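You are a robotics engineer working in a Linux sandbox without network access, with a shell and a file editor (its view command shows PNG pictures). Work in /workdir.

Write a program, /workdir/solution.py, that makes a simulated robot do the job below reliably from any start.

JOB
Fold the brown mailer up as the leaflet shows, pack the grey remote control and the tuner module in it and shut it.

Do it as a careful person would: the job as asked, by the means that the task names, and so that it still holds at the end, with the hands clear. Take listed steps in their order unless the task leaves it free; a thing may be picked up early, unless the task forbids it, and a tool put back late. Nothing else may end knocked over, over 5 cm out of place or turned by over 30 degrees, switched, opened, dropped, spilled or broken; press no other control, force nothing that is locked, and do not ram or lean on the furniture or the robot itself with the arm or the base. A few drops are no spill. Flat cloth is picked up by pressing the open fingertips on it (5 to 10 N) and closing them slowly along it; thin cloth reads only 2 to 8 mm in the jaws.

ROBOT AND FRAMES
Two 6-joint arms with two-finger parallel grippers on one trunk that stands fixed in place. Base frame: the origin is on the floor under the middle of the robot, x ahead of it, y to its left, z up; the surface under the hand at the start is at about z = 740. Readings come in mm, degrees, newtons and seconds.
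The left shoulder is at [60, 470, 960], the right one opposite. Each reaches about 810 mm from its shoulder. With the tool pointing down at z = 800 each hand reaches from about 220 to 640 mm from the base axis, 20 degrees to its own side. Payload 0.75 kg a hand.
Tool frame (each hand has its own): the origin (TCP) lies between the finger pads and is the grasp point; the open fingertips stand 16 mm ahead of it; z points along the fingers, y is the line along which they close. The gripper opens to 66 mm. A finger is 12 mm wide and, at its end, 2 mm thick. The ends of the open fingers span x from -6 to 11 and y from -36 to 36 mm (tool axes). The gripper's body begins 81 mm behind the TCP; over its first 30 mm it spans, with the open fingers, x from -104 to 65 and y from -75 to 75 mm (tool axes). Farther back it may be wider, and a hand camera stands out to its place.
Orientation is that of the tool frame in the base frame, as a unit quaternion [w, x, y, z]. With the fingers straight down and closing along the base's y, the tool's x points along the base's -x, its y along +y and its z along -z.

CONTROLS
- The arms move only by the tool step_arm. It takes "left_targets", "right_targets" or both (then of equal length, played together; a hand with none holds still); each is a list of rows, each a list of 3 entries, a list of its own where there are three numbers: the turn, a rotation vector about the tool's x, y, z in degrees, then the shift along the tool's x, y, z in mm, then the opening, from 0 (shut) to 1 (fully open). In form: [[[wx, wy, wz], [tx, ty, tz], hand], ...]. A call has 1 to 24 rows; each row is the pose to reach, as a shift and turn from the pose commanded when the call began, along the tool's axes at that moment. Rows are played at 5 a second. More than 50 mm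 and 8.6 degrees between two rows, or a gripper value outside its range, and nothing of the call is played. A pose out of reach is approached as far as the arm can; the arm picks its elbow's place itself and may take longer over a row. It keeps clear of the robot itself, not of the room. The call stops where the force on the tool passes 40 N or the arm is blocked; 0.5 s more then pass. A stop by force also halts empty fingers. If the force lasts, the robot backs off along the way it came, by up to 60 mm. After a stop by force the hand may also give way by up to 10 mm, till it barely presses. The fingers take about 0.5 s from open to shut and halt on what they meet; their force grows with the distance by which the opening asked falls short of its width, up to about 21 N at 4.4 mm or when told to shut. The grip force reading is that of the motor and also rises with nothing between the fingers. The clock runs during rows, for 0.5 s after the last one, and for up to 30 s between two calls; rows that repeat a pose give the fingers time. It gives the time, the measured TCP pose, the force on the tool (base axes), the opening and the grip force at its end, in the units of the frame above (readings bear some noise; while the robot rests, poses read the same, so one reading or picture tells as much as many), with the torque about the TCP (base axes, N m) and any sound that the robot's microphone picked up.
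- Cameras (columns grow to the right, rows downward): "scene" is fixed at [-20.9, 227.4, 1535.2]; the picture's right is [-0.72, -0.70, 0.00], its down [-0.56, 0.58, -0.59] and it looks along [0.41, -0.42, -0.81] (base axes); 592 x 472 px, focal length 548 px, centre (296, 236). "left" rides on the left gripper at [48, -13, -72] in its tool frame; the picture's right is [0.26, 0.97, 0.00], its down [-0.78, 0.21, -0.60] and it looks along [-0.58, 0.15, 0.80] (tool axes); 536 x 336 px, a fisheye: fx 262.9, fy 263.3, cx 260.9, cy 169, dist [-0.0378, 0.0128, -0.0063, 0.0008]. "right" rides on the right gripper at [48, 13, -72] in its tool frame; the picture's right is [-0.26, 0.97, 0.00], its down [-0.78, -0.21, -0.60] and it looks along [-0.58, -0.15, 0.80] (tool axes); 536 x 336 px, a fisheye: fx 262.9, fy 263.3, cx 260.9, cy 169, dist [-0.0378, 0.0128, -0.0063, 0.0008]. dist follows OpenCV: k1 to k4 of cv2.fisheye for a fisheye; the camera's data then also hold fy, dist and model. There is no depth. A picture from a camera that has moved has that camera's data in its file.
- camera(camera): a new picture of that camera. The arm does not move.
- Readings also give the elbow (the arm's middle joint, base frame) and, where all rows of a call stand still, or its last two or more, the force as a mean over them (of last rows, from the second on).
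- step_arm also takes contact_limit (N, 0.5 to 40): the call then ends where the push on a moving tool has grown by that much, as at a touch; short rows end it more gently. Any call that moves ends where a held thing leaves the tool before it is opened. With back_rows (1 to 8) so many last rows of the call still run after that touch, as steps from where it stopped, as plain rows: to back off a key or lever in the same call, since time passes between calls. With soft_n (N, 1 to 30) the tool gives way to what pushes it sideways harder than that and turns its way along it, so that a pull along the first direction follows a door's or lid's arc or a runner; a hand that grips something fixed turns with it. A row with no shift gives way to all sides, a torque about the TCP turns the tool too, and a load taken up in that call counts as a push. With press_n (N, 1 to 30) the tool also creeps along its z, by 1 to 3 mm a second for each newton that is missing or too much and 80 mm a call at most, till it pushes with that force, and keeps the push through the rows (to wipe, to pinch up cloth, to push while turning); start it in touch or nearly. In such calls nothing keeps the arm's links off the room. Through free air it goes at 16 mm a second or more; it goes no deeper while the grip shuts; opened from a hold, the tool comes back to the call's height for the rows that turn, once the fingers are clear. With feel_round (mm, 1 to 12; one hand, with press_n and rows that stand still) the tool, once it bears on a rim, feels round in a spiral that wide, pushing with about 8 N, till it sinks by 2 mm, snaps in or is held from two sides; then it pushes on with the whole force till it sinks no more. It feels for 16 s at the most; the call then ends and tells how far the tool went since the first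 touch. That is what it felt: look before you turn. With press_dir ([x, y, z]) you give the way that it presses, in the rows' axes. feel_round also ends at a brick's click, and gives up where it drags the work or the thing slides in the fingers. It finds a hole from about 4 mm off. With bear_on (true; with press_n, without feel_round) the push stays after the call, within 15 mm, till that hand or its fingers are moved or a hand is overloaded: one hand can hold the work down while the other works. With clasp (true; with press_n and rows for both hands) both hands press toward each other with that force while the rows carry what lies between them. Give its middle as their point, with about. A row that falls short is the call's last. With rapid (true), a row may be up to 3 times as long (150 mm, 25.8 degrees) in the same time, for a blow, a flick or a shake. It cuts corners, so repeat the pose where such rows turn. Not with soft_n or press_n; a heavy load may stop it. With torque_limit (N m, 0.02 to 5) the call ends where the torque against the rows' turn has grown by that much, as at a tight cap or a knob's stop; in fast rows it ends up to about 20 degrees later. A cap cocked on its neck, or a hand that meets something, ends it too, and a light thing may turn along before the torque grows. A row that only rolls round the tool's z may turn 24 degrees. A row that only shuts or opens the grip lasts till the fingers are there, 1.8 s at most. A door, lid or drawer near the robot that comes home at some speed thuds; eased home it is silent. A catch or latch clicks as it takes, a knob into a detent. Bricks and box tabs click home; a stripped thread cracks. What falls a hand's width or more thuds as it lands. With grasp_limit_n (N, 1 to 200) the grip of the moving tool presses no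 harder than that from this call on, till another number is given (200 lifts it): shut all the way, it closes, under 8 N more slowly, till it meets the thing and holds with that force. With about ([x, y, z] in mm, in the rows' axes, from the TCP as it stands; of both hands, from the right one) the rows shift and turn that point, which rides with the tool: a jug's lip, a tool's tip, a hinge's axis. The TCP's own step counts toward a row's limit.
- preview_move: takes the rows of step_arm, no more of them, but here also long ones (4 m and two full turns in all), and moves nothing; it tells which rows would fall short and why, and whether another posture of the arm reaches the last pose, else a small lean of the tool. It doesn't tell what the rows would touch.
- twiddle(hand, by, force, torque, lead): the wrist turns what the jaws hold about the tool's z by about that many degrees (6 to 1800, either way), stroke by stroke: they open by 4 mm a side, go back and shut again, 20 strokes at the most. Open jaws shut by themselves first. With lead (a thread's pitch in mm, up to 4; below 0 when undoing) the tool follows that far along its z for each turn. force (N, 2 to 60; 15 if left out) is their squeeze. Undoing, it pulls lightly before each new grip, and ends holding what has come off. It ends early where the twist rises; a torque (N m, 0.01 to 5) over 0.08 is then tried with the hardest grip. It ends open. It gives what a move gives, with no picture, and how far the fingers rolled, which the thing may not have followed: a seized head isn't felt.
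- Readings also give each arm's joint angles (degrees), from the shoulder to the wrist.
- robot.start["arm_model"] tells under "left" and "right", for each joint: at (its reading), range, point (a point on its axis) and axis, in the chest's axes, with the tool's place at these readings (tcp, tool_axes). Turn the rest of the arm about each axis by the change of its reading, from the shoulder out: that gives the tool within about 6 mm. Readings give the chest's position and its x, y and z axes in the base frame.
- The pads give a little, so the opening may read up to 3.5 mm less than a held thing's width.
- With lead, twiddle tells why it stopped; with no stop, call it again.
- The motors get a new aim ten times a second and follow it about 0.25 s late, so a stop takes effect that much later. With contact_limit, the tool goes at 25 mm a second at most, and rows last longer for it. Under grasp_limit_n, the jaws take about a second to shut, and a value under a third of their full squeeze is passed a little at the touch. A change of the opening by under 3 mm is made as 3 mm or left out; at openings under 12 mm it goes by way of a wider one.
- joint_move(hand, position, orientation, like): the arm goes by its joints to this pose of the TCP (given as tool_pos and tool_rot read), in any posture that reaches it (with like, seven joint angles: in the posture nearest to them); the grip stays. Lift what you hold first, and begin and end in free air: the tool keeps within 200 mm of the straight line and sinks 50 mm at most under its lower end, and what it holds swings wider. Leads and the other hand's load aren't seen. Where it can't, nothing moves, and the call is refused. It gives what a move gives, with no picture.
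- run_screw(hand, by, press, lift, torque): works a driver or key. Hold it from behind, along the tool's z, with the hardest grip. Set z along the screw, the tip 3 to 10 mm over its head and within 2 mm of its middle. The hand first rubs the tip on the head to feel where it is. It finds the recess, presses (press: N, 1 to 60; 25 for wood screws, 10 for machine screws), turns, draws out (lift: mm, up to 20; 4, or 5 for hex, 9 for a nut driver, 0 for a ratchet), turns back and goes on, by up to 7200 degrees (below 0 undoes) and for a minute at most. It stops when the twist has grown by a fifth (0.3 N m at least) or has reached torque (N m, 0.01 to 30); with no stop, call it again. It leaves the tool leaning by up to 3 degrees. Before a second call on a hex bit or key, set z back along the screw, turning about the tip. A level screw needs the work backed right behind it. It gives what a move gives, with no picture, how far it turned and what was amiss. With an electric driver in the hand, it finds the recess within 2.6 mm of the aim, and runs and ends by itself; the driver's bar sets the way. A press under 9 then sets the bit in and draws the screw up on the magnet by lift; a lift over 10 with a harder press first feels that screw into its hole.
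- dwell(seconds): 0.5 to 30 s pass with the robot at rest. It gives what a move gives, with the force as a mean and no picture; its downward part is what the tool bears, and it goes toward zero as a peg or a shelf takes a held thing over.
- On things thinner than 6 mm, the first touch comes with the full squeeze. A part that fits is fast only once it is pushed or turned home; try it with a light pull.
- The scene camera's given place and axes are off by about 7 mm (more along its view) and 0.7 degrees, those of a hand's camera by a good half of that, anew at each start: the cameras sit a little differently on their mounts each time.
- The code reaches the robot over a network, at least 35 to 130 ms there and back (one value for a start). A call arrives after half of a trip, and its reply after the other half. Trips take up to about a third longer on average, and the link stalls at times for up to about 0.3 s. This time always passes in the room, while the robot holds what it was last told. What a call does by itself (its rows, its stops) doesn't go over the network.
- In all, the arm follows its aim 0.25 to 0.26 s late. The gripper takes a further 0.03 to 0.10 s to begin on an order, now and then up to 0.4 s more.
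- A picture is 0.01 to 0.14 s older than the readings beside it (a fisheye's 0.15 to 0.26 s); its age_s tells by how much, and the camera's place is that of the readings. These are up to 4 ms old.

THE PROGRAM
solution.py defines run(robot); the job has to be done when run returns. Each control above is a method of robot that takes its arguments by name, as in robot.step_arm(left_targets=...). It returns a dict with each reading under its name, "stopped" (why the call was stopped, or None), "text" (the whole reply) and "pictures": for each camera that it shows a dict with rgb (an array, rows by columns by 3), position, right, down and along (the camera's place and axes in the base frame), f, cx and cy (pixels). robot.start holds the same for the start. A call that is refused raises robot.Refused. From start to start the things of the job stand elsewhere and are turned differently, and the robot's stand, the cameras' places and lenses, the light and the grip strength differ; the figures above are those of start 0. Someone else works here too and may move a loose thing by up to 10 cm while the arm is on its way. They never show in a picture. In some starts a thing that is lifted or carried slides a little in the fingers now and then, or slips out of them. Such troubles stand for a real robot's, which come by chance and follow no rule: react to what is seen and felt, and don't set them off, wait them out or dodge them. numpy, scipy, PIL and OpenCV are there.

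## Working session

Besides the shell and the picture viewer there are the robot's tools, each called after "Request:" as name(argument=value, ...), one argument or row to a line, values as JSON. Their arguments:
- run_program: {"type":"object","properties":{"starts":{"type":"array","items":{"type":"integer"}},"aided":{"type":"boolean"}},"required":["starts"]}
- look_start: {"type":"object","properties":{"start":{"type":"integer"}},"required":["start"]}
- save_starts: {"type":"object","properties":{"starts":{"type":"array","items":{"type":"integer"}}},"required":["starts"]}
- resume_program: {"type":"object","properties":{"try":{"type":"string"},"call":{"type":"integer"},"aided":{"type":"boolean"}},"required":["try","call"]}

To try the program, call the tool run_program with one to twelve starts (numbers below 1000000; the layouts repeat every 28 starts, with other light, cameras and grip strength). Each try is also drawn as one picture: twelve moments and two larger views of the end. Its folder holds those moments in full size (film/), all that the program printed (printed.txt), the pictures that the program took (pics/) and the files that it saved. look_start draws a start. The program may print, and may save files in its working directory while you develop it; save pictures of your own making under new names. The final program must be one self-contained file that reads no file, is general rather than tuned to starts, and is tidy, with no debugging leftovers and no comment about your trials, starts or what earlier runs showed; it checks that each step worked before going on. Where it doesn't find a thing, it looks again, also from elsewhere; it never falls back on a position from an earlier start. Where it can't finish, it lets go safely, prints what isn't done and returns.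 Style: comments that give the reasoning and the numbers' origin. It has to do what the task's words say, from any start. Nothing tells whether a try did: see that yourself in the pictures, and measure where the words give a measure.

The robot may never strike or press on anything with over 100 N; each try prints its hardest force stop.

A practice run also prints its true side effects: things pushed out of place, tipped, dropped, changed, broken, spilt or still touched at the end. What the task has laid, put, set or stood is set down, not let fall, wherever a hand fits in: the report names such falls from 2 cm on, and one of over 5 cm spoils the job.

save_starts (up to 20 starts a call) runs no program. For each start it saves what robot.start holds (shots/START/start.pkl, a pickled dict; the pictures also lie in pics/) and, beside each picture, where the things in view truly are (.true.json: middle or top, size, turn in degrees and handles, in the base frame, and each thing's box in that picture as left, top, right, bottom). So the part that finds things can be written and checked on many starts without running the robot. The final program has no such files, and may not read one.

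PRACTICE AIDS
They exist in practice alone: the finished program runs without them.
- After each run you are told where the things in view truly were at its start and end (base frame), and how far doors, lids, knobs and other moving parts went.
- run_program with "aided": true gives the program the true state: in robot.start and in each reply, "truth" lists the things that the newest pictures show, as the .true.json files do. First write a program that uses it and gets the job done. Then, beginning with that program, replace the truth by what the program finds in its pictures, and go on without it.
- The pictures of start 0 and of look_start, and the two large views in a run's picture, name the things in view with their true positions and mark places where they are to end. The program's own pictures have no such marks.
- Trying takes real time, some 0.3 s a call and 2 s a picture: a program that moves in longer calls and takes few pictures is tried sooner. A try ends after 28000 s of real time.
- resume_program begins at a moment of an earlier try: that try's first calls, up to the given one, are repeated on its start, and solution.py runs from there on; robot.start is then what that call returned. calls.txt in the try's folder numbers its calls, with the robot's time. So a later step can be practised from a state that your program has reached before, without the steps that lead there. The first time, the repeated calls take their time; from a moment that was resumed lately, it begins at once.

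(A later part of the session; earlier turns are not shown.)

Request:
run_program(
  starts=[38,41,45,47,49,50],
  aided=true,
)

```text
start 38: the program ran to its end; ended at 1503 s after 692 calls; force stops 2, the hardest at 40 N; side effects: none; picture: runs/110_start38/film.png
truly, at the start (base frame, mm): brown mailer middle [372.0, -4.0, 741.0], turned -90.0 degrees; grey remote control middle [371.0, -353.0, 749.0], turned 87.0 degrees; brown mailer inside top [376.0, -3.0, 743.0], turned -90.0 degrees; tuner module middle [395.0, 300.0, 748.0], turned 51.0 degrees; brown mailer left outer wall middle [371.0, 120.0, 741.0], turned to -0.0 degrees (shut 90.0, open 0.0); brown mailer left wall top middle [370.0, 154.0, 741.0], turned to 0.0 degrees (shut 90.0, open 0.0); brown mailer left front ear middle [285.0, 111.0, 741.0], turned to -0.0 degrees (shut 90.0, open 0.0); brown mailer left inner wall middle [370.0, 188.0, 741.0], turned to 0.0 degrees (shut 90.0, open 0.0); brown mailer left back ear middle [456.0, 112.0, 741.0], turned to 0.0 degrees (shut 90.0, open 0.0); brown mailer front wall middle [285.0, -4.0, 741.0], turned to 0.0 degrees (shut 90.0, open 0.0); brown mailer right front ear middle [287.0, -119.0, 741.0], turned to -0.0 degrees (shut 90.0, open 0.0); brown mailer back wall middle [459.0, -3.0, 741.0], turned to -0.0 degrees (shut 90.0, open 0.0); brown mailer right outer wall middle [372.0, -128.0, 741.0], turned to -0.0 degrees (shut 90.0, open 0.0); lens brush middle [325.0, 377.0, 789.0], turned -90.0 degrees; brown mailer right wall top middle [373.0, -161.0, 741.0], turned to 0.0 degrees (shut 90.0, open 0.0); brown mailer left lid wing middle [544.0, 102.0, 741.0], turned to 0.0 degrees (shut 90.0, open 0.0)
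truly, at the end (base frame, mm): brown mailer middle [381.0, -16.0, 741.0], turned -99.0 degrees; grey remote control middle [371.0, -353.0, 749.0], turned 87.0 degrees; brown mailer inside top [385.0, -17.0, 743.0], turned -99.0 degrees; tuner module middle [497.0, 267.0, 748.0], turned -5.0 degrees; lens brush middle [325.0, 377.0, 789.0], turned -90.0 degrees; air blower middle [400.0, 377.0, 796.0], turned -90.0 degrees; swab tube middle [475.0, 377.0, 785.0], turned -90.0 degrees; brown mailer right lid wing middle [426.0, -129.0, 858.0], turned to 0.0 degrees (shut 90.0, open 0.0); brown mailer left inner wall middle [404.0, 129.0, 798.0], turned to -4.0 degrees (shut 90.0, open 0.0); brown mailer right wall top middle [368.0, -106.0, 803.0], turned to 87.4 degrees (shut 90.0, open 0.0); screen cleaner middle [550.0, 377.0, 792.0], turned -90.0 degrees; brown mailer left lid wing middle [458.0, 78.0, 858.0], turned to 0.0 degrees (shut 90.0, open 0.0); brown mailer left wall top middle [404.0, 132.0, 765.0], turned to 80.1 degrees (shut 90.0, open 0.0); brown mailer right outer wall middle [367.0, -109.0, 772.0], turned to 89.5 degrees (shut 90.0, open 0.0); brown mailer right inner wall middle [368.0, -102.0, 773.0], turned to 91.9 degrees (shut 90.0, open 0.0); brown mailer tuck flap middle [445.0, -26.0, 939.0], turned to 0.2 degrees (shut 90.0, open 0.0)
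truly, parts that move: brown mailer left outer wall turns from 90 (shut) to 0 (open) degrees: -0 at the start, -5.5 to 80.4 on the way, 19.7 at the end; brown mailer left wall top turns from 90 (shut) to 0 (open) degrees: 0 at the start, -14.4 to 139.4 on the way, 80.1 at the end; brown mailer left front ear turns from 90 (shut) to 0 (open) degrees: -0 at the start, -0 to 157.8 on the way, 81.4 at the end; brown mailer left inner wall turns from 90 (shut) to 0 (open) degrees: 0 at the start, -48.8 to 11 on the way, -4 at the end; brown mailer left back ear turns from 90 (shut) to 0 (open) degrees: 0 at the start, 0 to 156.5 on the way, 81.2 at the end; brown mailer front wall turns from 90 (shut) to 0 (open) degrees: 0 at the start, 0 to 91.2 on the way, 87.8 at the end; brown mailer right front ear turns from 90 (shut) to 0 (open) degrees: -0 at the start, -0 to 161 on the way, 89.5 at the end; brown mailer back wall turns from 90 (shut) to 0 (open) degrees: -0 at the start, -0 to 87.8 on the way, 87.7 at the end
2016', 'play:678', 'after_stop:705'] Slipped('stopped in row 1 (left hand): the held thing left the tool; the commanded pose is now the measured one')
#418 TROUBLE ['fold_left:1553', 'lock_side:1503'] Trouble('the tabs of the left wall did not click home')
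#509 TROUBLE ['fold_left:1553', 'lock_side:1503'] Trouble('the tabs of the left wall did not click home')
#611 TROUBLE ['fold_left:1553', 'lock_side:1503'] Trouble('the tabs of the left wall did not click home')
#684 TROUBLE ['fold_left:1553', 'lock_side:1503'] Trouble('the tabs of the left wall did not click home')
#692 GAVE UP fold_left the tabs of the left wall did not click home

start 41: the program ran to its end; ended at 1068 s after 506 calls; force stops 0; side effects: none; picture: runs/110_start41/film.png
truly, at the start (base frame, mm): brown mailer middle [349.0, -31.0, 741.0], turned -90.0 degrees; grey remote control middle [447.0, -281.0, 749.0], turned 134.0 degrees; brown mailer inside top [353.0, -31.0, 743.0], turned -90.0 degrees; tuner module middle [579.0, 234.0, 748.0], turned -170.0 degrees; caddy middle [430.0, 583.0, 754.0], turned -90.0 degrees; brown mailer right front ear middle [264.0, -146.0, 741.0], turned to -0.0 degrees (shut 90.0, open 0.0); brown mailer front wall middle [263.0, -31.0, 741.0], turned to 0.0 degrees (shut 90.0, open 0.0); brown mailer right outer wall middle [349.0, -155.0, 741.0], turned to -0.0 degrees (shut 90.0, open 0.0); brown mailer right wall top middle [349.0, -189.0, 741.0], turned to 0.0 degrees (shut 90.0, open 0.0); brown mailer right inner wall middle [349.0, -222.0, 741.0], turned to 0.0 degrees (shut 90.0, open 0.0); brown mailer right back ear middle [435.0, -146.0, 741.0], turned to 0.0 degrees (shut 90.0, open 0.0); leaflet middle [745.0, 783.0, 873.0], turned -90.0 degrees; brown mailer back wall middle [437.0, -31.0, 741.0], turned to -0.0 degrees (shut 90.0, open 0.0); brown mailer left front ear middle [264.0, 84.0, 741.0], turned to -0.0 degrees (shut 90.0, open 0.0); brown mailer left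 outer wall middle [349.0, 93.0, 741.0], turned to -0.0 degrees (shut 90.0, open 0.0); brown mailer left wall top middle [349.0, 127.0, 741.0], turned to 0.0 degrees (shut 90.0, open 0.0)
truly, at the end (base frame, mm): brown mailer middle [350.0, -6.0, 741.0], turned -91.0 degrees; grey remote control middle [379.0, 0.0, 752.0], turned 178.0 degrees; tuner module middle [332.0, -11.0, 751.0], turned 179.0 degrees; lens brush middle [325.0, 427.0, 789.0], turned -90.0 degrees; air blower middle [400.0, 427.0, 796.0], turned -90.0 degrees; swab tube middle [475.0, 427.0, 785.0], turned -90.0 degrees; brown mailer right wall top middle [348.0, -96.0, 803.0], turned to 88.7 degrees (shut 90.0, open 0.0); brown mailer left wall top middle [351.0, 84.0, 803.0], turned to 88.3 degrees (shut 90.0, open 0.0); brown mailer right outer wall middle [348.0, -99.0, 772.0], turned to 89.5 degrees (shut 90.0, open 0.0); screen cleaner middle [550.0, 427.0, 792.0], turned -90.0 degrees; brown mailer right inner wall middle [349.0, -92.0, 773.0], turned to 90.6 degrees (shut 90.0, open 0.0); brown mailer right lid wing middle [349.0, -87.0, 778.0], turned to 92.8 degrees (shut 90.0, open 0.0); brown mailer left outer wall middle [351.0, 88.0, 772.0], turned to 89.5 degrees (shut 90.0, open 0.0); brown mailer left inner wall middle [351.0, 80.0, 773.0], turned to 91.0 degrees (shut 90.0, open 0.0); brown mailer left lid wing middle [352.0, 75.0, 778.0], turned to 92.4 degrees (shut 90.0, open 0.0); brown mailer lid middle [350.0, -6.0, 800.0], turned to 91.3 degrees (shut 90.0, open 0.0)
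truly, parts that move: brown mailer right front ear turns from 90 (shut) to 0 (open) degrees: -0 at the start, -0.1 to 159.5 on the way, 89.5 at the end; brown mailer front wall turns from 90 (shut) to 0 (open) degrees: 0 at the start, 0 to 91.9 on the way, 89.3 at the end; brown mailer right outer wall turns from 90 (shut) to 0 (open) degrees: -0 at the start, -0.1 to 90.4 on the way, 89.5 at the end; brown mailer right wall top turns from 90 (shut) to 0 (open) degrees: 0 at the start, 0 to 91.9 on the way, 88.7 at the end; brown mailer right inner wall turns from 90 (shut) to 0 (open) degrees: 0 at the start, 0 to 110.9 on the way, 90.6 at the end; brown mailer right back ear turns from 90 (shut) to 0 (open) degrees: 0 at the start, 0 to 158.9 on the way, 90 at the end; brown mailer back wall turns from 90 (shut) to 0 (open) degrees: -0 at the start, -0 to 91.3 on the way, 91.1 at the end; brown mailer left front ear turns from 90 (shut) to 0 (open) degrees: -0 at the start, -0 to 156.3 on the way, 89.5 at the end
ok

start 45: the program ran to its end; ended at 996 s after 457 calls; force stops 0; side effects: none; picture: runs/110_start45/film.png
truly, at the start (base frame, mm): brown mailer middle [354.0, -12.0, 741.0], turned -89.0 degrees; grey remote control middle [323.0, -406.0, 749.0], turned -30.0 degrees; brown mailer inside top [358.0, -12.0, 743.0], turned -89.0 degrees; tuner module middle [577.0, 223.0, 748.0], turned -29.0 degrees; caddy middle [430.0, 583.0, 754.0], turned -90.0 degrees; brown mailer right outer wall middle [357.0, -136.0, 741.0], turned to -0.0 degrees (shut 90.0, open 0.0); brown mailer right wall top middle [357.0, -170.0, 741.0], turned to 0.0 degrees (shut 90.0, open 0.0); brown mailer right front ear middle [271.0, -128.0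, 741.0], turned to -0.0 degrees (shut 90.0, open 0.0); brown mailer right inner wall middle [358.0, -203.0, 741.0], turned to 0.0 degrees (shut 90.0, open 0.0); lens brush middle [325.0, 427.0, 789.0], turned -90.0 degrees; air blower middle [400.0, 427.0, 796.0], turned -90.0 degrees; brown mailer right back ear middle [442.0, -125.0, 741.0], turned to 0.0 degrees (shut 90.0, open 0.0); brown mailer front wall middle [267.0, -14.0, 741.0], turned to 0.0 degrees (shut 90.0, open 0.0); swab tube middle [475.0, 427.0, 785.0], turned -90.0 degrees; brown mailer back wall middle [441.0, -10.0, 741.0], turned to -0.0 degrees (shut 90.0, open 0.0); brown mailer right lid wing middle [529.0, -113.0, 741.0], turned to 0.0 degrees (shut 90.0, open 0.0)
truly, at the end (base frame, mm): brown mailer middle [361.0, -10.0, 741.0], turned -91.0 degrees; grey remote control middle [393.0, -5.0, 752.0], turned 179.0 degrees; brown mailer inside top [365.0, -11.0, 743.0], turned -91.0 degrees; tuner module middle [333.0, -4.0, 751.0], turned -1.0 degrees; brown mailer right wall top middle [359.0, -101.0, 803.0], turned to 88.0 degrees (shut 90.0, open 0.0); brown mailer left wall top middle [363.0, 80.0, 803.0], turned to 87.3 degrees (shut 90.0, open 0.0); screen cleaner middle [550.0, 427.0, 792.0], turned -90.0 degrees; brown mailer right outer wall middle [359.0, -104.0, 772.0], turned to 89.5 degrees (shut 90.0, open 0.0); brown mailer right inner wall middle [359.0, -97.0, 773.0], turned to 91.3 degrees (shut 90.0, open 0.0); brown mailer right lid wing middle [360.0, -92.0, 778.0], turned to 91.4 degrees (shut 90.0, open 0.0); brown mailer left outer wall middle [363.0, 83.0, 772.0], turned to 89.6 degrees (shut 90.0, open 0.0); brown mailer left inner wall middle [363.0, 76.0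, 773.0], turned to 92.0 degrees (shut 90.0, open 0.0); brown mailer left lid wing middle [364.0, 71.0, 778.0], turned to 91.9 degrees (shut 90.0, open 0.0); brown mailer lid middle [362.0, -10.0, 800.0], turned to 91.5 degrees (shut 90.0, open 0.0); caddy middle [430.0, 583.0, 754.0], turned -90.0 degrees; brown mailer front wall middle [304.0, -9.0, 772.0], turned to 89.3 degrees (shut 90.0, open 0.0)
truly, parts that move: brown mailer right outer wall turns from 90 (shut) to 0 (open) degrees: -0 at the start, -0.1 to 90.4 on the way, 89.5 at the end; brown mailer right wall top turns from 90 (shut) to 0 (open) degrees: 0 at the start, -0.1 to 91.7 on the way, 88 at the end; brown mailer right front ear turns from 90 (shut) to 0 (open) degrees: -0 at the start, -0 to 159.8 on the way, 89.5 at the end; brown mailer right inner wall turns from 90 (shut) to 0 (open) degrees: 0 at the start, -0.2 to 110.1 on the way, 91.3 at the end; brown mailer right back ear turns from 90 (shut) to 0 (open) degrees: 0 at the start, 0 to 158.3 on the way, 89.5 at the end; brown mailer front wall turns from 90 (shut) to 0 (open) degrees: 0 at the start, 0 to 92.3 on the way, 89.3 at the end; brown mailer back wall turns from 90 (shut) to 0 (open) degrees: -0 at the start, -0 to 91.3 on the way, 91 at the end; brown mailer right lid wing turns from 90 (shut) to 0 (open) degrees: 0 at the start, -1.4 to 172 on the way, 91.4 at the end
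ok

start 47: the program ran to its end; ended at 1020 s after 478 calls; force stops 0; side effects: none; picture: runs/110_start47/film.png
truly, at the start (base frame, mm): brown mailer middle [332.0, -49.0, 741.0], turned -109.0 degrees; grey remote control middle [504.0, -293.0, 749.0], turned 107.0 degrees; brown mailer inside top [335.0, -50.0, 743.0], turned -109.0 degrees; tuner module middle [378.0, 244.0, 748.0], turned 178.0 degrees; brown mailer right back ear middle [376.0, -185.0, 741.0], turned to 0.0 degrees (shut 90.0, open 0.0); brown mailer right wall top middle [281.0, -198.0, 741.0], turned to 0.0 degrees (shut 90.0, open 0.0); brown mailer right outer wall middle [292.0, -166.0, 741.0], turned to -0.0 degrees (shut 90.0, open 0.0); brown mailer right inner wall middle [271.0, -230.0, 741.0], turned to 0.0 degrees (shut 90.0, open 0.0); brown mailer right lid wing middle [462.0, -203.0, 741.0], turned to 0.0 degrees (shut 90.0, open 0.0); brown mailer back wall middle [414.0, -76.0, 741.0], turned to -0.0 degrees (shut 90.0, open 0.0); brown mailer right front ear middle [214.0, -131.0, 741.0], turned to -0.0 degrees (shut 90.0, open 0.0); brown mailer lid middle [495.0, -104.0, 741.0], turned to -0.0 degrees (shut 90.0, open 0.0); brown mailer left front ear middle [287.0, 87.0, 741.0], turned to -0.0 degrees (shut 90.0, open 0.0); brown mailer left outer wall middle [371.0, 69.0, 741.0], turned to -0.0 degrees (shut 90.0, open 0.0); brown mailer front wall middle [249.0, -21.0, 741.0], turned to 0.0 degrees (shut 90.0, open 0.0); brown mailer left wall top middle [382.0, 101.0, 741.0], turned to 0.0 degrees (shut 90.0, open 0.0)
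truly, at the end (base frame, mm): brown mailer middle [355.0, 0.0, 741.0], turned -90.0 degrees; grey remote control middle [384.0, 7.0, 752.0], turned 180.0 degrees; tuner module middle [326.0, -8.0, 751.0], turned -179.0 degrees; lens brush middle [325.0, 427.0, 789.0], turned -90.0 degrees; air blower middle [400.0, 427.0, 796.0], turned -90.0 degrees; swab tube middle [475.0, 427.0, 785.0], turned -90.0 degrees; brown mailer right wall top middle [355.0, -90.0, 802.0], turned to 91.9 degrees (shut 90.0, open 0.0); brown mailer left wall top middle [355.0, 90.0, 802.0], turned to 90.8 degrees (shut 90.0, open 0.0); brown mailer right outer wall middle [355.0, -93.0, 772.0], turned to 89.6 degrees (shut 90.0, open 0.0); screen cleaner middle [550.0, 427.0, 792.0], turned -90.0 degrees; brown mailer right lid wing middle [355.0, -81.0, 778.0], turned to 91.4 degrees (shut 90.0, open 0.0); brown mailer right inner wall middle [355.0, -86.0, 772.0], turned to 87.4 degrees (shut 90.0, open 0.0); brown mailer left outer wall middle [355.0, 94.0, 772.0], turned to 89.6 degrees (shut 90.0, open 0.0); brown mailer left inner wall middle [355.0, 86.0, 772.0], turned to 88.6 degrees (shut 90.0, open 0.0); brown mailer left lid wing middle [355.0, 81.0, 778.0], turned to 91.7 degrees (shut 90.0, open 0.0); brown mailer lid middle [355.0, 0.0, 800.0], turned to 91.2 degrees (shut 90.0, open 0.0)
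truly, parts that move: brown mailer right back ear turns from 90 (shut) to 0 (open) degrees: 0 at the start, 0 to 158.1 on the way, 89.5 at the end; brown mailer right wall top turns from 90 (shut) to 0 (open) degrees: 0 at the start, 0 to 94.9 on the way, 91.9 at the end; brown mailer right outer wall turns from 90 (shut) to 0 (open) degrees: -0 at the start, -0.1 to 90.3 on the way, 89.6 at the end; brown mailer right inner wall turns from 90 (shut) to 0 (open) degrees: 0 at the start, 0 to 110 on the way, 87.4 at the end; brown mailer right lid wing turns from 90 (shut) to 0 (open) degrees: 0 at the start, -1.4 to 172 on the way, 91.4 at the end; brown mailer back wall turns from 90 (shut) to 0 (open) degrees: -0 at the start, -0 to 91.3 on the way, 91.2 at the end; brown mailer right front ear turns from 90 (shut) to 0 (open) degrees: -0 at the start, -0 to 159.2 on the way, 89.5 at the end; brown mailer lid turns from 90 (shut) to 0 (open) degrees: -0 at the start, -3.6 to 91.2 on the way, 91.2 at the end
ok

start 49: the program ran to its end; ended at 1058 s after 491 calls; force stops 0; side effects: none; picture: runs/110_start49/film.png
truly, at the start (base frame, mm): brown mailer middle [350.0, 24.0, 741.0], turned -71.0 degrees; grey remote control middle [460.0, -251.0, 749.0], turned -175.0 degrees; brown mailer inside top [353.0, 25.0, 743.0], turned -71.0 degrees; tuner module middle [499.0, 290.0, 748.0], turned -105.0 degrees; brown mailer left back ear middle [393.0, 160.0, 741.0], turned to 0.0 degrees (shut 90.0, open 0.0); brown mailer left inner wall middle [288.0, 204.0, 741.0], turned to 0.0 degrees (shut 90.0, open 0.0); brown mailer left wall top middle [298.0, 173.0, 741.0], turned to 0.0 degrees (shut 90.0, open 0.0); brown mailer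 left outer wall middle [309.0, 141.0, 741.0], turned to -0.0 degrees (shut 90.0, open 0.0); brown mailer left lid wing middle [480.0, 179.0, 741.0], turned to 0.0 degrees (shut 90.0, open 0.0); brown mailer left front ear middle [231.0, 105.0, 741.0], turned to -0.0 degrees (shut 90.0, open 0.0); brown mailer back wall middle [432.0, 52.0, 741.0], turned to -0.0 degrees (shut 90.0, open 0.0); brown mailer lid middle [513.0, 80.0, 741.0], turned to -0.0 degrees (shut 90.0, open 0.0); lens brush middle [325.0, 477.0, 789.0], turned -90.0 degrees; brown mailer right front ear middle [306.0, -113.0, 741.0], turned to -0.0 degrees (shut 90.0, open 0.0); air blower middle [400.0, 477.0, 796.0], turned -90.0 degrees; brown mailer front wall middle [268.0, -4.0, 741.0], turned to 0.0 degrees (shut 90.0, open 0.0)
truly, at the end (base frame, mm): brown mailer middle [363.0, -6.0, 741.0], turned -91.0 degrees; grey remote control middle [394.0, 0.0, 752.0], turned 179.0 degrees; brown mailer inside top [367.0, -6.0, 743.0], turned -91.0 degrees; tuner module middle [335.0, -8.0, 751.0], turned 178.0 degrees; lens brush middle [325.0, 477.0, 789.0], turned -90.0 degrees; air blower middle [400.0, 477.0, 796.0], turned -90.0 degrees; swab tube middle [475.0, 477.0, 785.0], turned -90.0 degrees; brown mailer right wall top middle [361.0, -96.0, 803.0], turned to 87.6 degrees (shut 90.0, open 0.0); brown mailer left wall top middle [365.0, 85.0, 802.0], turned to 92.5 degrees (shut 90.0, open 0.0); brown mailer right outer wall middle [361.0, -99.0, 772.0], turned to 89.5 degrees (shut 90.0, open 0.0); brown mailer right inner wall middle [361.0, -92.0, 773.0], turned to 91.7 degrees (shut 90.0, open 0.0); brown mailer right lid wing middle [362.0, -86.0, 778.0], turned to 93.4 degrees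 (shut 90.0, open 0.0); brown mailer left outer wall middle [365.0, 88.0, 772.0], turned to 89.6 degrees (shut 90.0, open 0.0); brown mailer left inner wall middle [365.0, 81.0, 772.0], turned to 86.9 degrees (shut 90.0, open 0.0); brown mailer left lid wing middle [366.0, 75.0, 778.0], turned to 92.2 degrees (shut 90.0, open 0.0); screen cleaner middle [550.0, 477.0, 792.0], turned -90.0 degrees
truly, parts that move: brown mailer left back ear turns from 90 (shut) to 0 (open) degrees: 0 at the start, 0 to 156.7 on the way, 89.5 at the end; brown mailer left inner wall turns from 90 (shut) to 0 (open) degrees: 0 at the start, 0 to 111.7 on the way, 86.9 at the end; brown mailer left wall top turns from 90 (shut) to 0 (open) degrees: 0 at the start, 0 to 93.3 on the way, 92.5 at the end; brown mailer left outer wall turns from 90 (shut) to 0 (open) degrees: -0 at the start, -0.1 to 90.4 on the way, 89.6 at the end; brown mailer left lid wing turns from 90 (shut) to 0 (open) degrees: 0 at the start, 0 to 172 on the way, 92.2 at the end; brown mailer left front ear turns from 90 (shut) to 0 (open) degrees: -0 at the start, -0 to 156.5 on the way, 89.5 at the end; brown mailer back wall turns from 90 (shut) to 0 (open) degrees: -0 at the start, -0 to 91.3 on the way, 91 at the end; brown mailer lid turns from 90 (shut) to 0 (open) degrees: -0 at the start, -3.7 to 91.5 on the way, 91.5 at the end
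ok

start 50: the program ran to its end; ended at 1123 s after 537 calls; force stops 0; side effects: none; picture: runs/110_start50/film.png
truly, at the start (base frame, mm): brown mailer middle [359.0, 17.0, 741.0], turned -90.0 degrees; grey remote control middle [557.0, -242.0, 749.0], turned 47.0 degrees; brown mailer inside top [363.0, 17.0, 743.0], turned -90.0 degrees; tuner module middle [488.0, 243.0, 748.0], turned 155.0 degrees; brown mailer right wall top middle [360.0, -141.0, 741.0], turned to 0.0 degrees (shut 90.0, open 0.0); brown mailer right inner wall middle [360.0, -174.0, 741.0], turned to 0.0 degrees (shut 90.0, open 0.0); brown mailer left inner wall middle [358.0, 208.0, 741.0], turned to 0.0 degrees (shut 90.0, open 0.0); brown mailer right outer wall middle [360.0, -107.0, 741.0], turned to -0.0 degrees (shut 90.0, open 0.0); brown mailer left wall top middle [358.0, 175.0, 741.0], turned to 0.0 degrees (shut 90.0, open 0.0); brown mailer right back ear middle [445.0, -97.0, 741.0], turned to 0.0 degrees (shut 90.0, open 0.0); brown mailer left back ear middle [444.0, 132.0, 741.0], turned to 0.0 degrees (shut 90.0, open 0.0); brown mailer left outer wall middle [359.0, 141.0, 741.0], turned to -0.0 degrees (shut 90.0, open 0.0); brown mailer right front ear middle [274.0, -98.0, 741.0], turned to -0.0 degrees (shut 90.0, open 0.0); brown mailer left lid wing middle [532.0, 122.0, 741.0], turned to 0.0 degrees (shut 90.0, open 0.0); brown mailer left front ear middle [273.0, 132.0, 741.0], turned to -0.0 degrees (shut 90.0, open 0.0); brown mailer right lid wing middle [533.0, -87.0, 741.0], turned to 0.0 degrees (shut 90.0, open 0.0)
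truly, at the end (base frame, mm): brown mailer middle [357.0, -9.0, 741.0], turned -91.0 degrees; grey remote control middle [387.0, -3.0, 752.0], turned -1.0 degrees; brown mailer inside top [361.0, -9.0, 743.0], turned -91.0 degrees; tuner module middle [326.0, -17.0, 751.0], turned 178.0 degrees; lens brush middle [375.0, 477.0, 789.0], turned -90.0 degrees; air blower middle [450.0, 477.0, 796.0], turned -90.0 degrees; brown mailer right wall top middle [354.0, -99.0, 802.0], turned to 90.7 degrees (shut 90.0, open 0.0); brown mailer left wall top middle [359.0, 81.0, 802.0], turned to 93.3 degrees (shut 90.0, open 0.0); brown mailer right outer wall middle [354.0, -102.0, 772.0], turned to 89.5 degrees (shut 90.0, open 0.0); swab tube middle [525.0, 477.0, 785.0], turned -90.0 degrees; brown mailer right inner wall middle [355.0, -95.0, 772.0], turned to 88.7 degrees (shut 90.0, open 0.0); brown mailer right lid wing middle [356.0, -90.0, 778.0], turned to 91.8 degrees (shut 90.0, open 0.0); brown mailer left outer wall middle [359.0, 85.0, 772.0], turned to 89.6 degrees (shut 90.0, open 0.0); brown mailer left inner wall middle [359.0, 77.0, 772.0], turned to 86.0 degrees (shut 90.0, open 0.0); brown mailer left lid wing middle [359.0, 72.0, 778.0], turned to 92.1 degrees (shut 90.0, open 0.0); screen cleaner middle [600.0, 477.0, 792.0], turned -90.0 degrees
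truly, parts that move: brown mailer right wall top turns from 90 (shut) to 0 (open) degrees: 0 at the start, 0 to 94.9 on the way, 90.7 at the end; brown mailer right inner wall turns from 90 (shut) to 0 (open) degrees: 0 at the start, 0 to 110.2 on the way, 88.7 at the end; brown mailer left inner wall turns from 90 (shut) to 0 (open) degrees: 0 at the start, -0.1 to 109.8 on the way, 86 at the end; brown mailer right outer wall turns from 90 (shut) to 0 (open) degrees: -0 at the start, -0.1 to 90.4 on the way, 89.5 at the end; brown mailer left wall top turns from 90 (shut) to 0 (open) degrees: 0 at the start, 0 to 94.9 on the way, 93.3 at the end; brown mailer right back ear turns from 90 (shut) to 0 (open) degrees: 0 at the start, 0 to 158.3 on the way, 89.5 at the end; brown mailer left back ear turns from 90 (shut) to 0 (open) degrees: 0 at the start, 0 to 155.4 on the way, 89.5 at the end; brown mailer left outer wall turns from 90 (shut) to 0 (open) degrees: -0 at the start, -0.1 to 90.4 on the way, 89.6 at the end
016', 'play:678', 'after_stop:705'] Slipped('stopped in row 6 (right hand): the held thing left the tool; the commanded pose is now the measured one')
ok
```

```bash
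cd /workdir; grep -E 'MARK|TROUB|STOP' runs/110_start38/say.txt | cut -c1-200 | head -14; awk '/MARK make_room/{f=1} f' runs/110_start38/say.txt | head -34 | cut -c1-170; echo ...;  awk '/MARK fold_right/{f=1} f' runs/110_start38/say.txt | head -42 | cut -c1-190
```

```text
#26 MARK set_up t 44.1 real 27 
#43 STOP stopped in row 1 (left hand): the held thing left the tool; the commanded pose i
#44 TROUBLE ['make_room:1156', 'bring_blank:1144', 'clear_table:1110', 'move_good:1064', 'set_down:1040', 'carry:1032', 'trace:726', 'play:2016', 'play:678', 'after_stop:705'] Slipped('stopped in row 
#138 MARK make_room t 214.2 real 138 
#202 MARK prepare_left t 368.9 real 215 
#244 MARK prepare_right t 470.3 real 261 
#261 MARK tilt_back t 507.1 real 282 
#278 MARK tilt_front t 542.5 real 299 
#341 MARK fold_right t 699.0 real 382 
#418 TROUBLE ['fold_left:1553', 'lock_side:1503'] Trouble('the tabs of the left wall did not click home')
#462 STOP stopped in row 12 (left hand): the force on the tool passed its limit at 40 N (t
#509 TROUBLE ['fold_left:1553', 'lock_side:1503'] Trouble('the tabs of the left wall did not click home')
#556 STOP stopped in row 12 (left hand): the force on the tool passed its limit at 40 N (t
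#611 TROUBLE ['fold_left:1553', 'lock_side:1503'] Trouble('the tabs of the left wall did not click home')
#138 MARK make_room t 214.2 real 138 
#139 . hold_floor:3 r [-0.3 41.9 86.7] e [0 0 2] F [-5  6  1] w 0.0 o 4 
#140 . hold_floor:4 r [-1.5 42.8  9.5] e [-2  1  0] F [-4  3  3] w 0.0 o 5 
#141 . hold_floor:5 r [-0.1 42.6  5.3] e [0 1 1] F [-5  4 22] w 0.0 o 5 
#142 . hold_floor:6 l [-71.1  59.4 200. ] e [-1 -1  0] F [-3  5 -1] w 65.8 o 21 
#143 SURVEY hold_floor:6 l True n424 s0.95 e0.21 B [375.  -8.  -0.] off [-2.   1.2  0.9] 
#144 . pry_up:18 l [ 83.5 118.   87. ] e [2 1 1] F [-4  4  2] w 65.8 o 21 
#145 . pry_up:19 l [ 83.3 117.9  12.6] e [1 1 2] F [ 1 -1  2] w 65.8 o 22 
#146 . pry_up:20 l [ 83.4 112.4   5.8] e [1 0 2] F [-6  5  2] w 65.8 o 20 
#147 . pry_up:21 l [ 85.3 112.9   4.6] e [3 3 1] F [-3 11  2] w 56.5 o 23 
#150 . pry_up:24 l [74.6 79.7 47.7] e [ -7 -10   0] F [-6  7  1] w 0.0 o 20 lbear=8
#151 . pry_up:26 l [81.7 96.7 45.9] e [ 0  2 -5] F [ 9 -7 -4] w 66.0 o 20 
#152 . pry_up:27 l [ 81.9 119.7  44.9] e [ 0  2 -6] F [ 8 -7 -4] w 66.0 o 21 
#153 . crease_ear:17 l [84.5 23.7 23. ] e [ 2 -1  2] F [-9 10  2] w 53.0 o 21 
#154 . crease_ear:18 l [ 82.2  75.2 111. ] e [ 0  1 -4] F [ 2 -2 -4] w 53.0 o 22 
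#155 . pry_up:18 l [-82.6 118.3  82.8] e [-1  1 -3] F [ 5 -6 -4] w 66.0 o 19 
#156 . pry_up:19 l [-82.3 118.    9.8] e [ 0  1 -1] F [1 0 3] w 66.0 o 20 
#157 . pry_up:20 l [-82.1 112.3   3.5] e [0 0 0] F [-3  5  3] w 66.0 o 20 
#158 . pry_up:21 l [-81.4 113.3   2.8] e [ 1  3 -1] F [-5 14  6] w 58.8 o 21 
#161 . pry_up:24 l [-81.8  92.2  46.9] e [ 0  3 -1] F [-2  8  5] w 54.8 o 19 lfear=56
#162 . pry_up:26 l [-82.4  94.1  47.2] e [ 0  0 -4] F [ 3 -7 -5] w 65.8 o 20 lfear=26
#163 . pry_up:27 l [-82.4 117.1  49.3] e [ 0  0 -1] F [ 4 -6 -4] w 65.8 o 21 
#164 . crease_ear:17 l [-80.7  25.1  22.5] e [1 0 2] F [-3  7  3] w 53.0 o 21 lfear=158
#165 . crease_ear:18 l [-82.1  73.8 113.9] e [ 0  0 -1] F [ 1 -1 -5] w 52.8 o 20 lfear=82
#166 . pry_up:18 l [ -2.7 197.4  84.8] e [ 0  2 -1] F [ 6 -6 -3] w 65.8 o 20 
#167 . pry_up:19 l [ -2.3 196.2  10.5] e [1 1 0] F [ 1 -1  3] w 65.8 o 19 
#168 . pry_up:20 l [ -2.5 191.    4.9] e [1 1 1] F [-5  4  2] w 65.8 o 20 
#169 . pry_up:21 l [ -1.9 190.4   3.5] e [1 2 0] F [-2 19  5] w 58.2 o 25 
#171 . pry_up:24 l [-16.3 154.5  45.9] e [-13 -16  -3] F [ 1 -1 -5] w 0.0 o 21  B[378  -9   0]
#172 . pry_up:26 l [ -3.9 175.1  50. ] e [-1  0 -2] F [ 6 -4 -5] w 66.0 o 17 
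#173 . pry_up:27 l [ -3.9 195.9  50.3] e [-1  1 -1] F [ 6 -6 -4] w 66.0 o 16 
#174 . bend_inner:4 l [ -1.5 194.1 131.9] e [ 1 -1  0] F [ 1  0 -4] w 66.0 o 17 
#175 . prepare_side:13 l [-72.2  58.7 202.1] e [-2 -1  2] F [-3  8 -2] w 66.0 o 17 
#176 SURVEY prepare_side:13 l True n432 s0.95 e0.21 B [376.  -8.  -0.] off [-2.3  1.  -0. ] lfear=81/81 lbear=7/8 linn=0/-1
...
#341 MARK fold_right t 699.0 real 382 
#342 . fold_left:9 r [-72.1  61.6 198.9] e [-2  2 -1] F [-4  7 -1] w 66.0 o 5 
#343 SURVEY fold_left:9 r True n212 s0.82 e0.35 B [387. -13.   5.] off [-1.1  0.7  0.6] lbear=86/81 lout=0/16 linn=17/-15
#345 . fold_left:10 r [ -7.3  87.4 102.9] e [-1 -2  0] F [0 0 2] w 30.0 o 4 
#346 . fold_left:11 r [17.1 88.  13.1] e [-1 -1  1] F [-3  4  4] w 30.0 o 3 
#347 . fold_left:18 r [17.8 88.   7.6] e [ 0 -1  1] F [-3  5  3] w 30.0 o 3 
#348 . fold_left:19 r [16.5 88.7  5.5] e [-2  0 -1] F [ 0  3 21] w 30.0 o 3 
#349 . fold_left:20 r [16.6 90.2  5.8] e [-1  1  0] F [-3  4 21] w 8.8 o 3 rtop=93
#350 . fold_left:21 l [-40.3 148.2 190.3] e [ 0 -2  0] F [-4  5 -1] w 66.0 o 20 
#351 SURVEY fold_left:21 l True n279 s0.76 e0.25 B [389. -12.   3.] off [-1.   2.1  0.3] front=83/90 lbear=87/81 lout=0/16 linn=18/-15
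#352 . crease_top:14 l [-37.3 223.6  57.6] e [-3  0 -2] F [2 0 1] w 44.0 o 21 
#353 . crease_top:15 l [-34.8 211.5  20.5] e [-1  0 -1] F [-3  3  4] w 44.0 o 20 
#354 . crease_top:16 l [-33.2 137.3  19.1] e [ 1  0 -1] F [-3  4  3] w 44.0 o 21 lout=32
#355 . crease_top:17 l [-35.5 140.9  34.6] e [-1  1 -1] F [-1  0  2] w 6.2 o 20 lfear=84 lout=38 ltop=7 linn=-3 B[391 -14   3]
#356 . crease_top:19 l [-35.5 140.7  34.8] e [-1 -1  0] F [ 0 -1  5] w 2.5 o 20 ltop=14 linn=-7
#356 . crease_top:22 l [-35.5 140.7  34.8] e [-1 -1  0] F [ 0 -1  5] w 2.5 o 20 
#357 . back_out:3 l [-36.4 142.   32.3] e [-1  1 -3] F [1 0 2] w 18.5 o 21 ltop=4
#358 . back_out:12 l [-52.4 194.3  96.3] e [ 0  1 -1] F [ 3 -5 -4] w 18.5 o 21 lfear=82 lout=20 ltop=1 linn=-12
#359 . back_out:12 l [-54.4 193.8 181.2] e [-2  0  0] F [ 2 -1 -4] w 18.5 o 20 
#360 . lock_side:16 l [-40.3 150.1 189.9] e [0 0 0] F [-5  7 -1] w 66.0 o 20 
#361 SURVEY lock_side:16 l True n325 s0.85 e0.22 B [390. -11.   3.] off [-0.8  1.9  0.9] lbear=87/81 lout=20/20 linn=-11/-12
#362 . pry_up:18 l [ -2.  195.2  84.1] e [ 1  0 -1] F [ 0 -1  3] w 66.0 o 20 
#363 . pry_up:19 l [ -2.2 196.9  10. ] e [ 1  1 -1] F [ 0 -1  3] w 66.0 o 20 lout=12
#364 . pry_up:20 l [ -2.  190.4   3. ] e [1 0 0] F [-4  6  4] w 66.0 o 20 lout=6
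#365 . pry_up:21 l [ -1.7 188.8   2.5] e [ 1  0 -1] F [-4 19  8] w 60.0 o 28 
#367 . pry_up:24 l [ -4.9 166.3  46.8] e [-2 -4 -2] F [ 1  8 -1] w 59.0 o 25 lfear=86 lbear=84 lout=51 ltop=-12 linn=-46
#368 . pry_up:26 l [ -4.  174.7  47.7] e [-1  0 -4] F [ 5 -5 -4] w 66.0 o 17 lfear=82 lbear=82 lout=31 ltop=2 linn=-15 B[390 -12   3]
#369 . pry_up:27 l [ -3.3 194.2  48.4] e [ 0 -1 -3] F [ 6 -6 -3] w 66.0 o 17 lout=22
#370 . bend_inner:4 l [ -3.  194.8 129.4] e [ 0 -1 -2] F [ 2  0 -5] w 66.0 o 16 
#371 . crease_top:14 l [-35.1 223.7  57.9] e [-1  1 -1] F [ 5 -3 -5] w 44.0 o 17 
#372 . crease_top:15 l [-33.3 211.5  21.2] e [1 0 0] F [-3  2  3] w 44.0 o 16 
#373 . crease_top:16 l [-33.1 137.8  18.9] e [ 1  1 -1] F [-3  3  2] w 44.0 o 16 lout=33
#374 . crease_top:17 l [-35.5 139.2  35.4] e [-2 -1 -1] F [ 0 -2  2] w 6.0 o 17 lfear=84 lout=38 ltop=7 linn=-3
#375 . crease_top:19 l [-35.4 139.7  34.7] e [-1 -2  0] F [ 0 -3  2] w 2.8 o 17 ltop=12 linn=-6
#375 . crease_top:22 l [-35.4 139.7  34.7] e [-1 -2  0] F [ 0 -3  2] w 2.8 o 17 
#376 . back_out:3 l [-35.9 141.1  32.1] e [-1  1 -3] F [0 0 2] w 19.0 o 17 ltop=3
#377 . back_out:12 l [-53.3 193.1  95.1] e [ 0  0 -2] F [ 4 -4 -5] w 18.8 o 17 lfear=82 lout=21 ltop=1 linn=-11
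#378 . back_out:12 l [-53.7 191.7 181.1] e [-1 -1  0] F [ 0 -1 -5] w 18.8 o 17 
#379 . lock_side:16 l [-39.2 148.8 189. ] e [ 1 -1 -1] F [-3  5 -2] w 65.8 o 17 
#380 SURVEY lock_side:16 l True n310 s0.83 e0.27 B [390. -10.   3.] off [-0.6  2.3  0.7] lbear=87/81 lout=22/21 linn=-10/-11
#381 . pry_up:18 l [ -3.  196.   84.5] e [ 0  1 -1] F [0 0 4] w 65.8 o 17 
#382 . pry_up:19 l [ -2.3 196.8   9.6] e [ 1  1 -1] F [ 0 -1  3] w 65.5 o 17 lout=10
```

```bash
cd /workdir; awk '/^#176 SURVEY/{f=1} f' runs/110_start38/say.txt | head -28 | cut -c1-150; grep -E '^#(4[0-9]|5[0-9]) ' runs/110_start38/say.txt | cut -c1-140 | head -24; sed -n 1,60p dry2.py
```

```text
#176 SURVEY prepare_side:13 l True n432 s0.95 e0.21 B [376.  -8.  -0.] off [-2.3  1.  -0. ] lfear=81/81 lbear=7/8 linn=0/-1
#177 . pry_up:18 l [ 86.1 120.   87.9] e [4 3 2] F [-5  4  1] w 66.0 o 18 
#178 . pry_up:19 l [ 84.4 118.7  12.8] e [2 1 2] F [ 0 -1  3] w 66.0 o 17 
#179 . pry_up:20 l [ 82.9 111.3   4. ] e [ 1 -1  2] F [-7  6  2] w 66.0 o 17 
#180 . pry_up:21 l [ 84.  112.5   3. ] e [2 2 1] F [-9 14  5] w 56.5 o 19 
#183 . pry_up:24 l [74.1 85.8 41.9] e [-8 -4 -6] F [-9  9  0] w 4.5 o 18 lbear=94
#184 . pry_up:26 l [81.7 95.5 45.3] e [ 0  1 -6] F [ 9 -8 -3] w 65.5 o 16 lbear=50
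#185 . pry_up:27 l [ 82.3 119.7  46.3] e [ 0  2 -4] F [ 9 -8 -4] w 65.5 o 17 
#186 . crease_ear:17 l [85.1 25.3 24.1] e [3 0 3] F [-8 10  2] w 52.8 o 18 lbear=156
#187 . crease_ear:18 l [ 82.1  74.4 110.6] e [ 0  0 -4] F [ 2 -1 -4] w 52.5 o 18 lbear=81
#188 . pry_up:18 l [ -3.  194.5  83.3] e [ 0 -1 -2] F [ 6 -6 -3] w 65.5 o 17 
#189 . pry_up:19 l [ -3.3 197.7   9. ] e [ 0  2 -2] F [ 0 -2  3] w 65.5 o 18 
#190 . pry_up:20 l [ -2.3 194.1   2.6] e [1 4 0] F [-6  9  7] w 66.0 o 17 
#191 . pry_up:21 l [ -1.3 190.2   2.5] e [2 2 0] F [-3 20 13] w 59.0 o 23 lout=3 ltop=-3 linn=-4
#193 . pry_up:24 l [ -2.1 168.4  48.5] e [ 1 -2  0] F [2 6 0] w 50.5 o 22 lout=53 ltop=-14 linn=-46
#194 . pry_up:26 l [ -4.  177.2  48.3] e [-1  2 -3] F [ 5 -7 -4] w 65.8 o 19 lout=31 ltop=0 linn=-18
#195 . pry_up:27 l [ -2.7 196.7  48.8] e [ 0  1 -3] F [ 7 -5 -4] w 65.5 o 18 lout=22
#196 . bend_inner:4 l [ -3.6 195.8 130.2] e [-1  0 -1] F [ 0  0 -5] w 65.5 o 19 
#197 . prepare_side:13 l [-71.3  61.1 200.7] e [-1  1  1] F [-4  8 -2] w 65.5 o 18 
#198 SURVEY prepare_side:13 l True n410 s0.89 e0.32 B [377.  -7.  -0.] off [-1.2  2.6 -0.2] lbear=82/81 lout=0/22 linn=25/-18
#199 . prepare_side:15 l [-48.8 338.5 242.4] e [ 1  1 -1] F [ 5 -4  2] w 65.5 o 20 
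#200 . let_go:1 r [ 1.5 40.2  7. ] e [ 4 -3  3] F [ 2 -1  2] w 0.0 o 6 
#201 . let_go:2 r [-3.3 43.4 81.9] e [-1  0 -2] F [-1  0 -5] w 0.0 o 6 
#202 . prepare_side:17 r [-46.2 324.3 243.8] e [1 1 0] F [ 7 -4  1] w 65.8 o 4 
#202 MARK prepare_left t 368.9 real 215 
#203 . hold_floor:3 l [ 0.1 41.7 86.7] e [0 0 2] F [-5  5  2] w 0.0 o 5 
#204 . hold_floor:4 l [-0.9 42.4  9.7] e [-1  0  0] F [-5  4  3] w 0.0 o 5 
#205 . hold_floor:5 l [-0.5 43.3  3.5] e [ 0  1 -1] F [-1  0 16] w 0.0 o 5 
#40 . pick:15 l [ 27.8 302.2   4.9] e [ 0  1 -1] F [1 0 3] w 66.0 o 6 
#41 . pick:16 l [ 27.8 302.2   4.7] e [ 0  1 -1] F [ 1 -1  4] w 39.0 o 4 
#42 . move_good:7 l [ 28.9 300.8  35. ] e [ 1  0 -1] F [ 1  0 -5] w 40.0 o 4 
#43 STOP stopped in row 1 (left hand): the held thing left the tool; the commanded pose i
#43 . sync right
#44 . set_down:3 l [ 32.9 298.7  38.3] e [0 0 0] F [ 1 -1 -1] w 0.0 o 5 
#44 TROUBLE ['make_room:1156', 'bring_blank:1144', 'clear_table:1110', 'move_good:1064', 'set_down:1040', 'carry:1032', 'trace:726', 'play:2
#45 . back_out:3 l [ 33.8 296.2  39.8] e [ 1 -3  1] F [ 0 -1 -3] w 16.0 o 6 
#46 . back_out:12 l [ 34.7 295.2 127.5] e [ 2 -4  5] F [ 1 -1 -6] w 16.0 o 6 
#47 . back_out:12 l [ 32.4 297.1 211.2] e [ 0 -2  5] F [ 2  0 -4] w 16.0 o 6 
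#48 . retreat:8 l [-35.3 332.4 247.2] e [ 0 -1  4] F [ 5 -4  1] w 65.8 o 4 
#48 . sync left
#50 . back_out:3 r [-43.5 328.8 243.2] e [1 1 0] F [ 7 -3  2] w 66.0 o 1 
#51 . retreat:8 r [-44.2 329.6 245. ] e [0 2 1] F [-5  3 -2] w 66.0 o 1 
#52 . take_stock:6 r [-71.9  60.5 199.9] e [-2  0  0] F [-6  8 -2] w 66.0 o 2 
#53 SURVEY take_stock:6 r True n369 s0.99 e0.28 B [367.  -4.   1.] off [-4.7  0.4  0.8] 
#54 . take_stock:7 r [-43.2 325.2 243.1] e [ 0 -1  0] F [ 6 -3  2] w 66.0 o 2 
#55 . scan_table:4 l [ 16.8 443.3 244. ] e [0 0 0] F [-4  0 -3] w 65.8 o 5 
#58 . scan_table:4 l [-98.3 193.9 244.4] e [-2 -1  1] F [-3  5 -3] w 65.8 o 7 
"""dry2.py first_step B.x B.y yaw [leaf]: kinematic run of solution.py with clearances."""
import sys,pickle,os,inspect
import numpy as np
from scipy.spatial import cKDTree
exec(open('/workdir/solution.py').read())
def _box(x,y,z,step=7.):
    ax=[np.linspace(a,b,max(2,int((b-a)/step)+1)) for a,b in(x,y,z)]; G=np.stack(np.meshgrid(*ax,indexing='ij'),-1); m=np.zeros(G.shape[:3],bool)
    m[[0,-1]]=True; m[:,[0,-1]]=True; m[:,:,[0,-1]]=True; return G[m]
def _finger(z0,z1):
    out=[]
    for z in np.arange(z0,z1,-4.):
        yi=np.interp(-z,[-16.5,50,74],[0,7,8]); yo=np.interp(-z,[-16.5,20,40,74],[2,20,25,26]); xa=np.interp(-z,[-16.5,42,56],[-3,-25,-19]); xb=np.interp(-z,[-16.5,42,56],[8,26,20])
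        out.append(_box((xa,xb),(yi,yo),(z,z+.01),6.))
    return np.concatenate(out)
FT=_finger(16.5,-82)
BODY=np.concatenate([_box((-19,19),(-75,75),(-98,-81)),_box((-37,12),(-18,18),(-134,-87)),_box((-68,-37),(-12,12),(-134,-118)),
    apply(pose((-87,0,-117),rot((0,1,0),25)),_box((-23,23),(-22,22),(-13,13))),_box((-30,38),(-30,30),(-225,-134),12)])
def shape(a,g):
    cam=np.concatenate([_box((44,65),(-13*a.sign-13,-13*a.sign+13),(-92,-70)),_box((20,46),(-13*a.sign-6,-13*a.sign+6),(-90,-84))])
    return np.concatenate([(FT+[0,33*g,0])*[1,s,1] for s in(1,-1)]),np.concatenate([BODY,cam])
def poly_dist(P,poly):
    poly=np.array(poly,float); a=poly; e=np.roll(poly,-1,0)-a; d=P[:,None,:2]-a; t=np.clip((d*e).sum(-1)/(e*e).sum(-1),0,1)
    r=norm(d-t[...,None]*e,axis=-1).min(1)
    cr=((a[:,1]>P[:,None,1])!=((a+e)[:,1]>P[:,None,1]))&(d[...,0]<e[:,0]*d[...,1]/np.where(e[:,1]==0,1e-9,e[:,1]))
    return np.hypot(np.where(cr.sum(1)%2,0,r),P[:,2])-1.4
LEAF=float(os.environ.get('LEAF',640)); WIDE=float(os.environ.get('WIDE',300))
class Refused(Exception): pass
class Fake:
    Refused=Refused
    def __init__(s,start):
        s.start=start; s.r=dict(start); s.arms={h:Arm(h,k,start) for h,k in(('left',1),('right',-1))}; s.T={h:a.reading for h,a in s.arms.items()}; s.rows=0; s.calls=0
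    def step_arm(s,left_targets=None,right_targets=None,**k):
        s.calls+=1; s.rows+=len(left_targets or right_targets)
        for h,rows in(('left',left_targets),('right',right_targets)):
            if rows is None: continue
            assert len(rows)<=24; prev=np.eye(4)
            for w,t,g in rows:
                D=pose(t,from_rotvec(w)); d,a=gap(prev,D); prev=D; assert d<=50 and a<=8.6 and 0<=g<=1,(d,a,g)
                q=s.arms[h].solve(s.T[h]@D); assert joint_margin(q)>0,('limit',q)
            s.T[h]=T=s.T[h]@D; s.r=dict(s.r); s.r[h+'_tool_pos']=T[:3,3].tolist(); s.r[h+'_tool_rot']=np.roll(Rotation.from_matrix(T[:3,:3]).as_quat(),1).tolist(); s.r[h+'_joint angles']=np.insert(q,2,0).tolist(); s.r[h+'_grip_width']=66*g if g else 2 if any(f.function=='hold_front' for f in inspect.stack(0)) else 40
        return s.r
    def joint_move(s,**k): return s.r
    def check(s,b,orders,who):
        free=any(f.function in('travel','park','scan_table') for f in inspect.stack(0)[:6]); n=len(next(iter(orders.values()))); worst={}; F=panel_frames(b.angles)
        def low(k,v): worst[k]=min(worst.get(k,1e9),v)
        for i in sorted({*range(0,n,2),n-1}):
            rows={a:orders[a][i].row if a in orders else a.row for a in b.arms}; W={a:[apply(r.pose,p) for p in shape(a,r.grip)] for a,r in rows.items()}
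            for a in orders:
                h=a.name[0]; P=np.concatenate(W[a]); Q=P[abs(P[:,1])<200]
                if len(Q): low(h+'leaf',((LEAF-Q[:,0])*.866+(Q[:,2]-740)*.5).min()-10)
                low(h+'deck',np.hypot(np.maximum(P[:,0]-185,0),np.maximum(P[:,2]-833,0)).min()-8); low(h+'table',W[a][1][:,2].min()-765)
                Q=P[P[:,2]<860]
                if len(Q) and h=='l': low('wide',WIDE-Q[:,1].max())
                low(h+'joint',joint_margin(orders[a][i].joints)-8)
                if b.B is not None:
                  for name in PANELS:
                    Q=apply(inv(b.B@F[name]),P if free else W[a][1]); Q=Q[abs(Q[:,2])<15]
                    if len(Q): low(h+('~' if free else 'body ')+short(name),poly_dist(Q,PANELS[name][3]).min()-(10 if free else 4))
            low('hands',cKDTree(np.concatenate(W[b.left])).query(np.concatenate(W[b.right])[::2],distance_upper_bound=60)[0].min()-15)
        bad=' '.join(f'{k}:{v:.0f}' for k,v in worst.items() if v<0)
```

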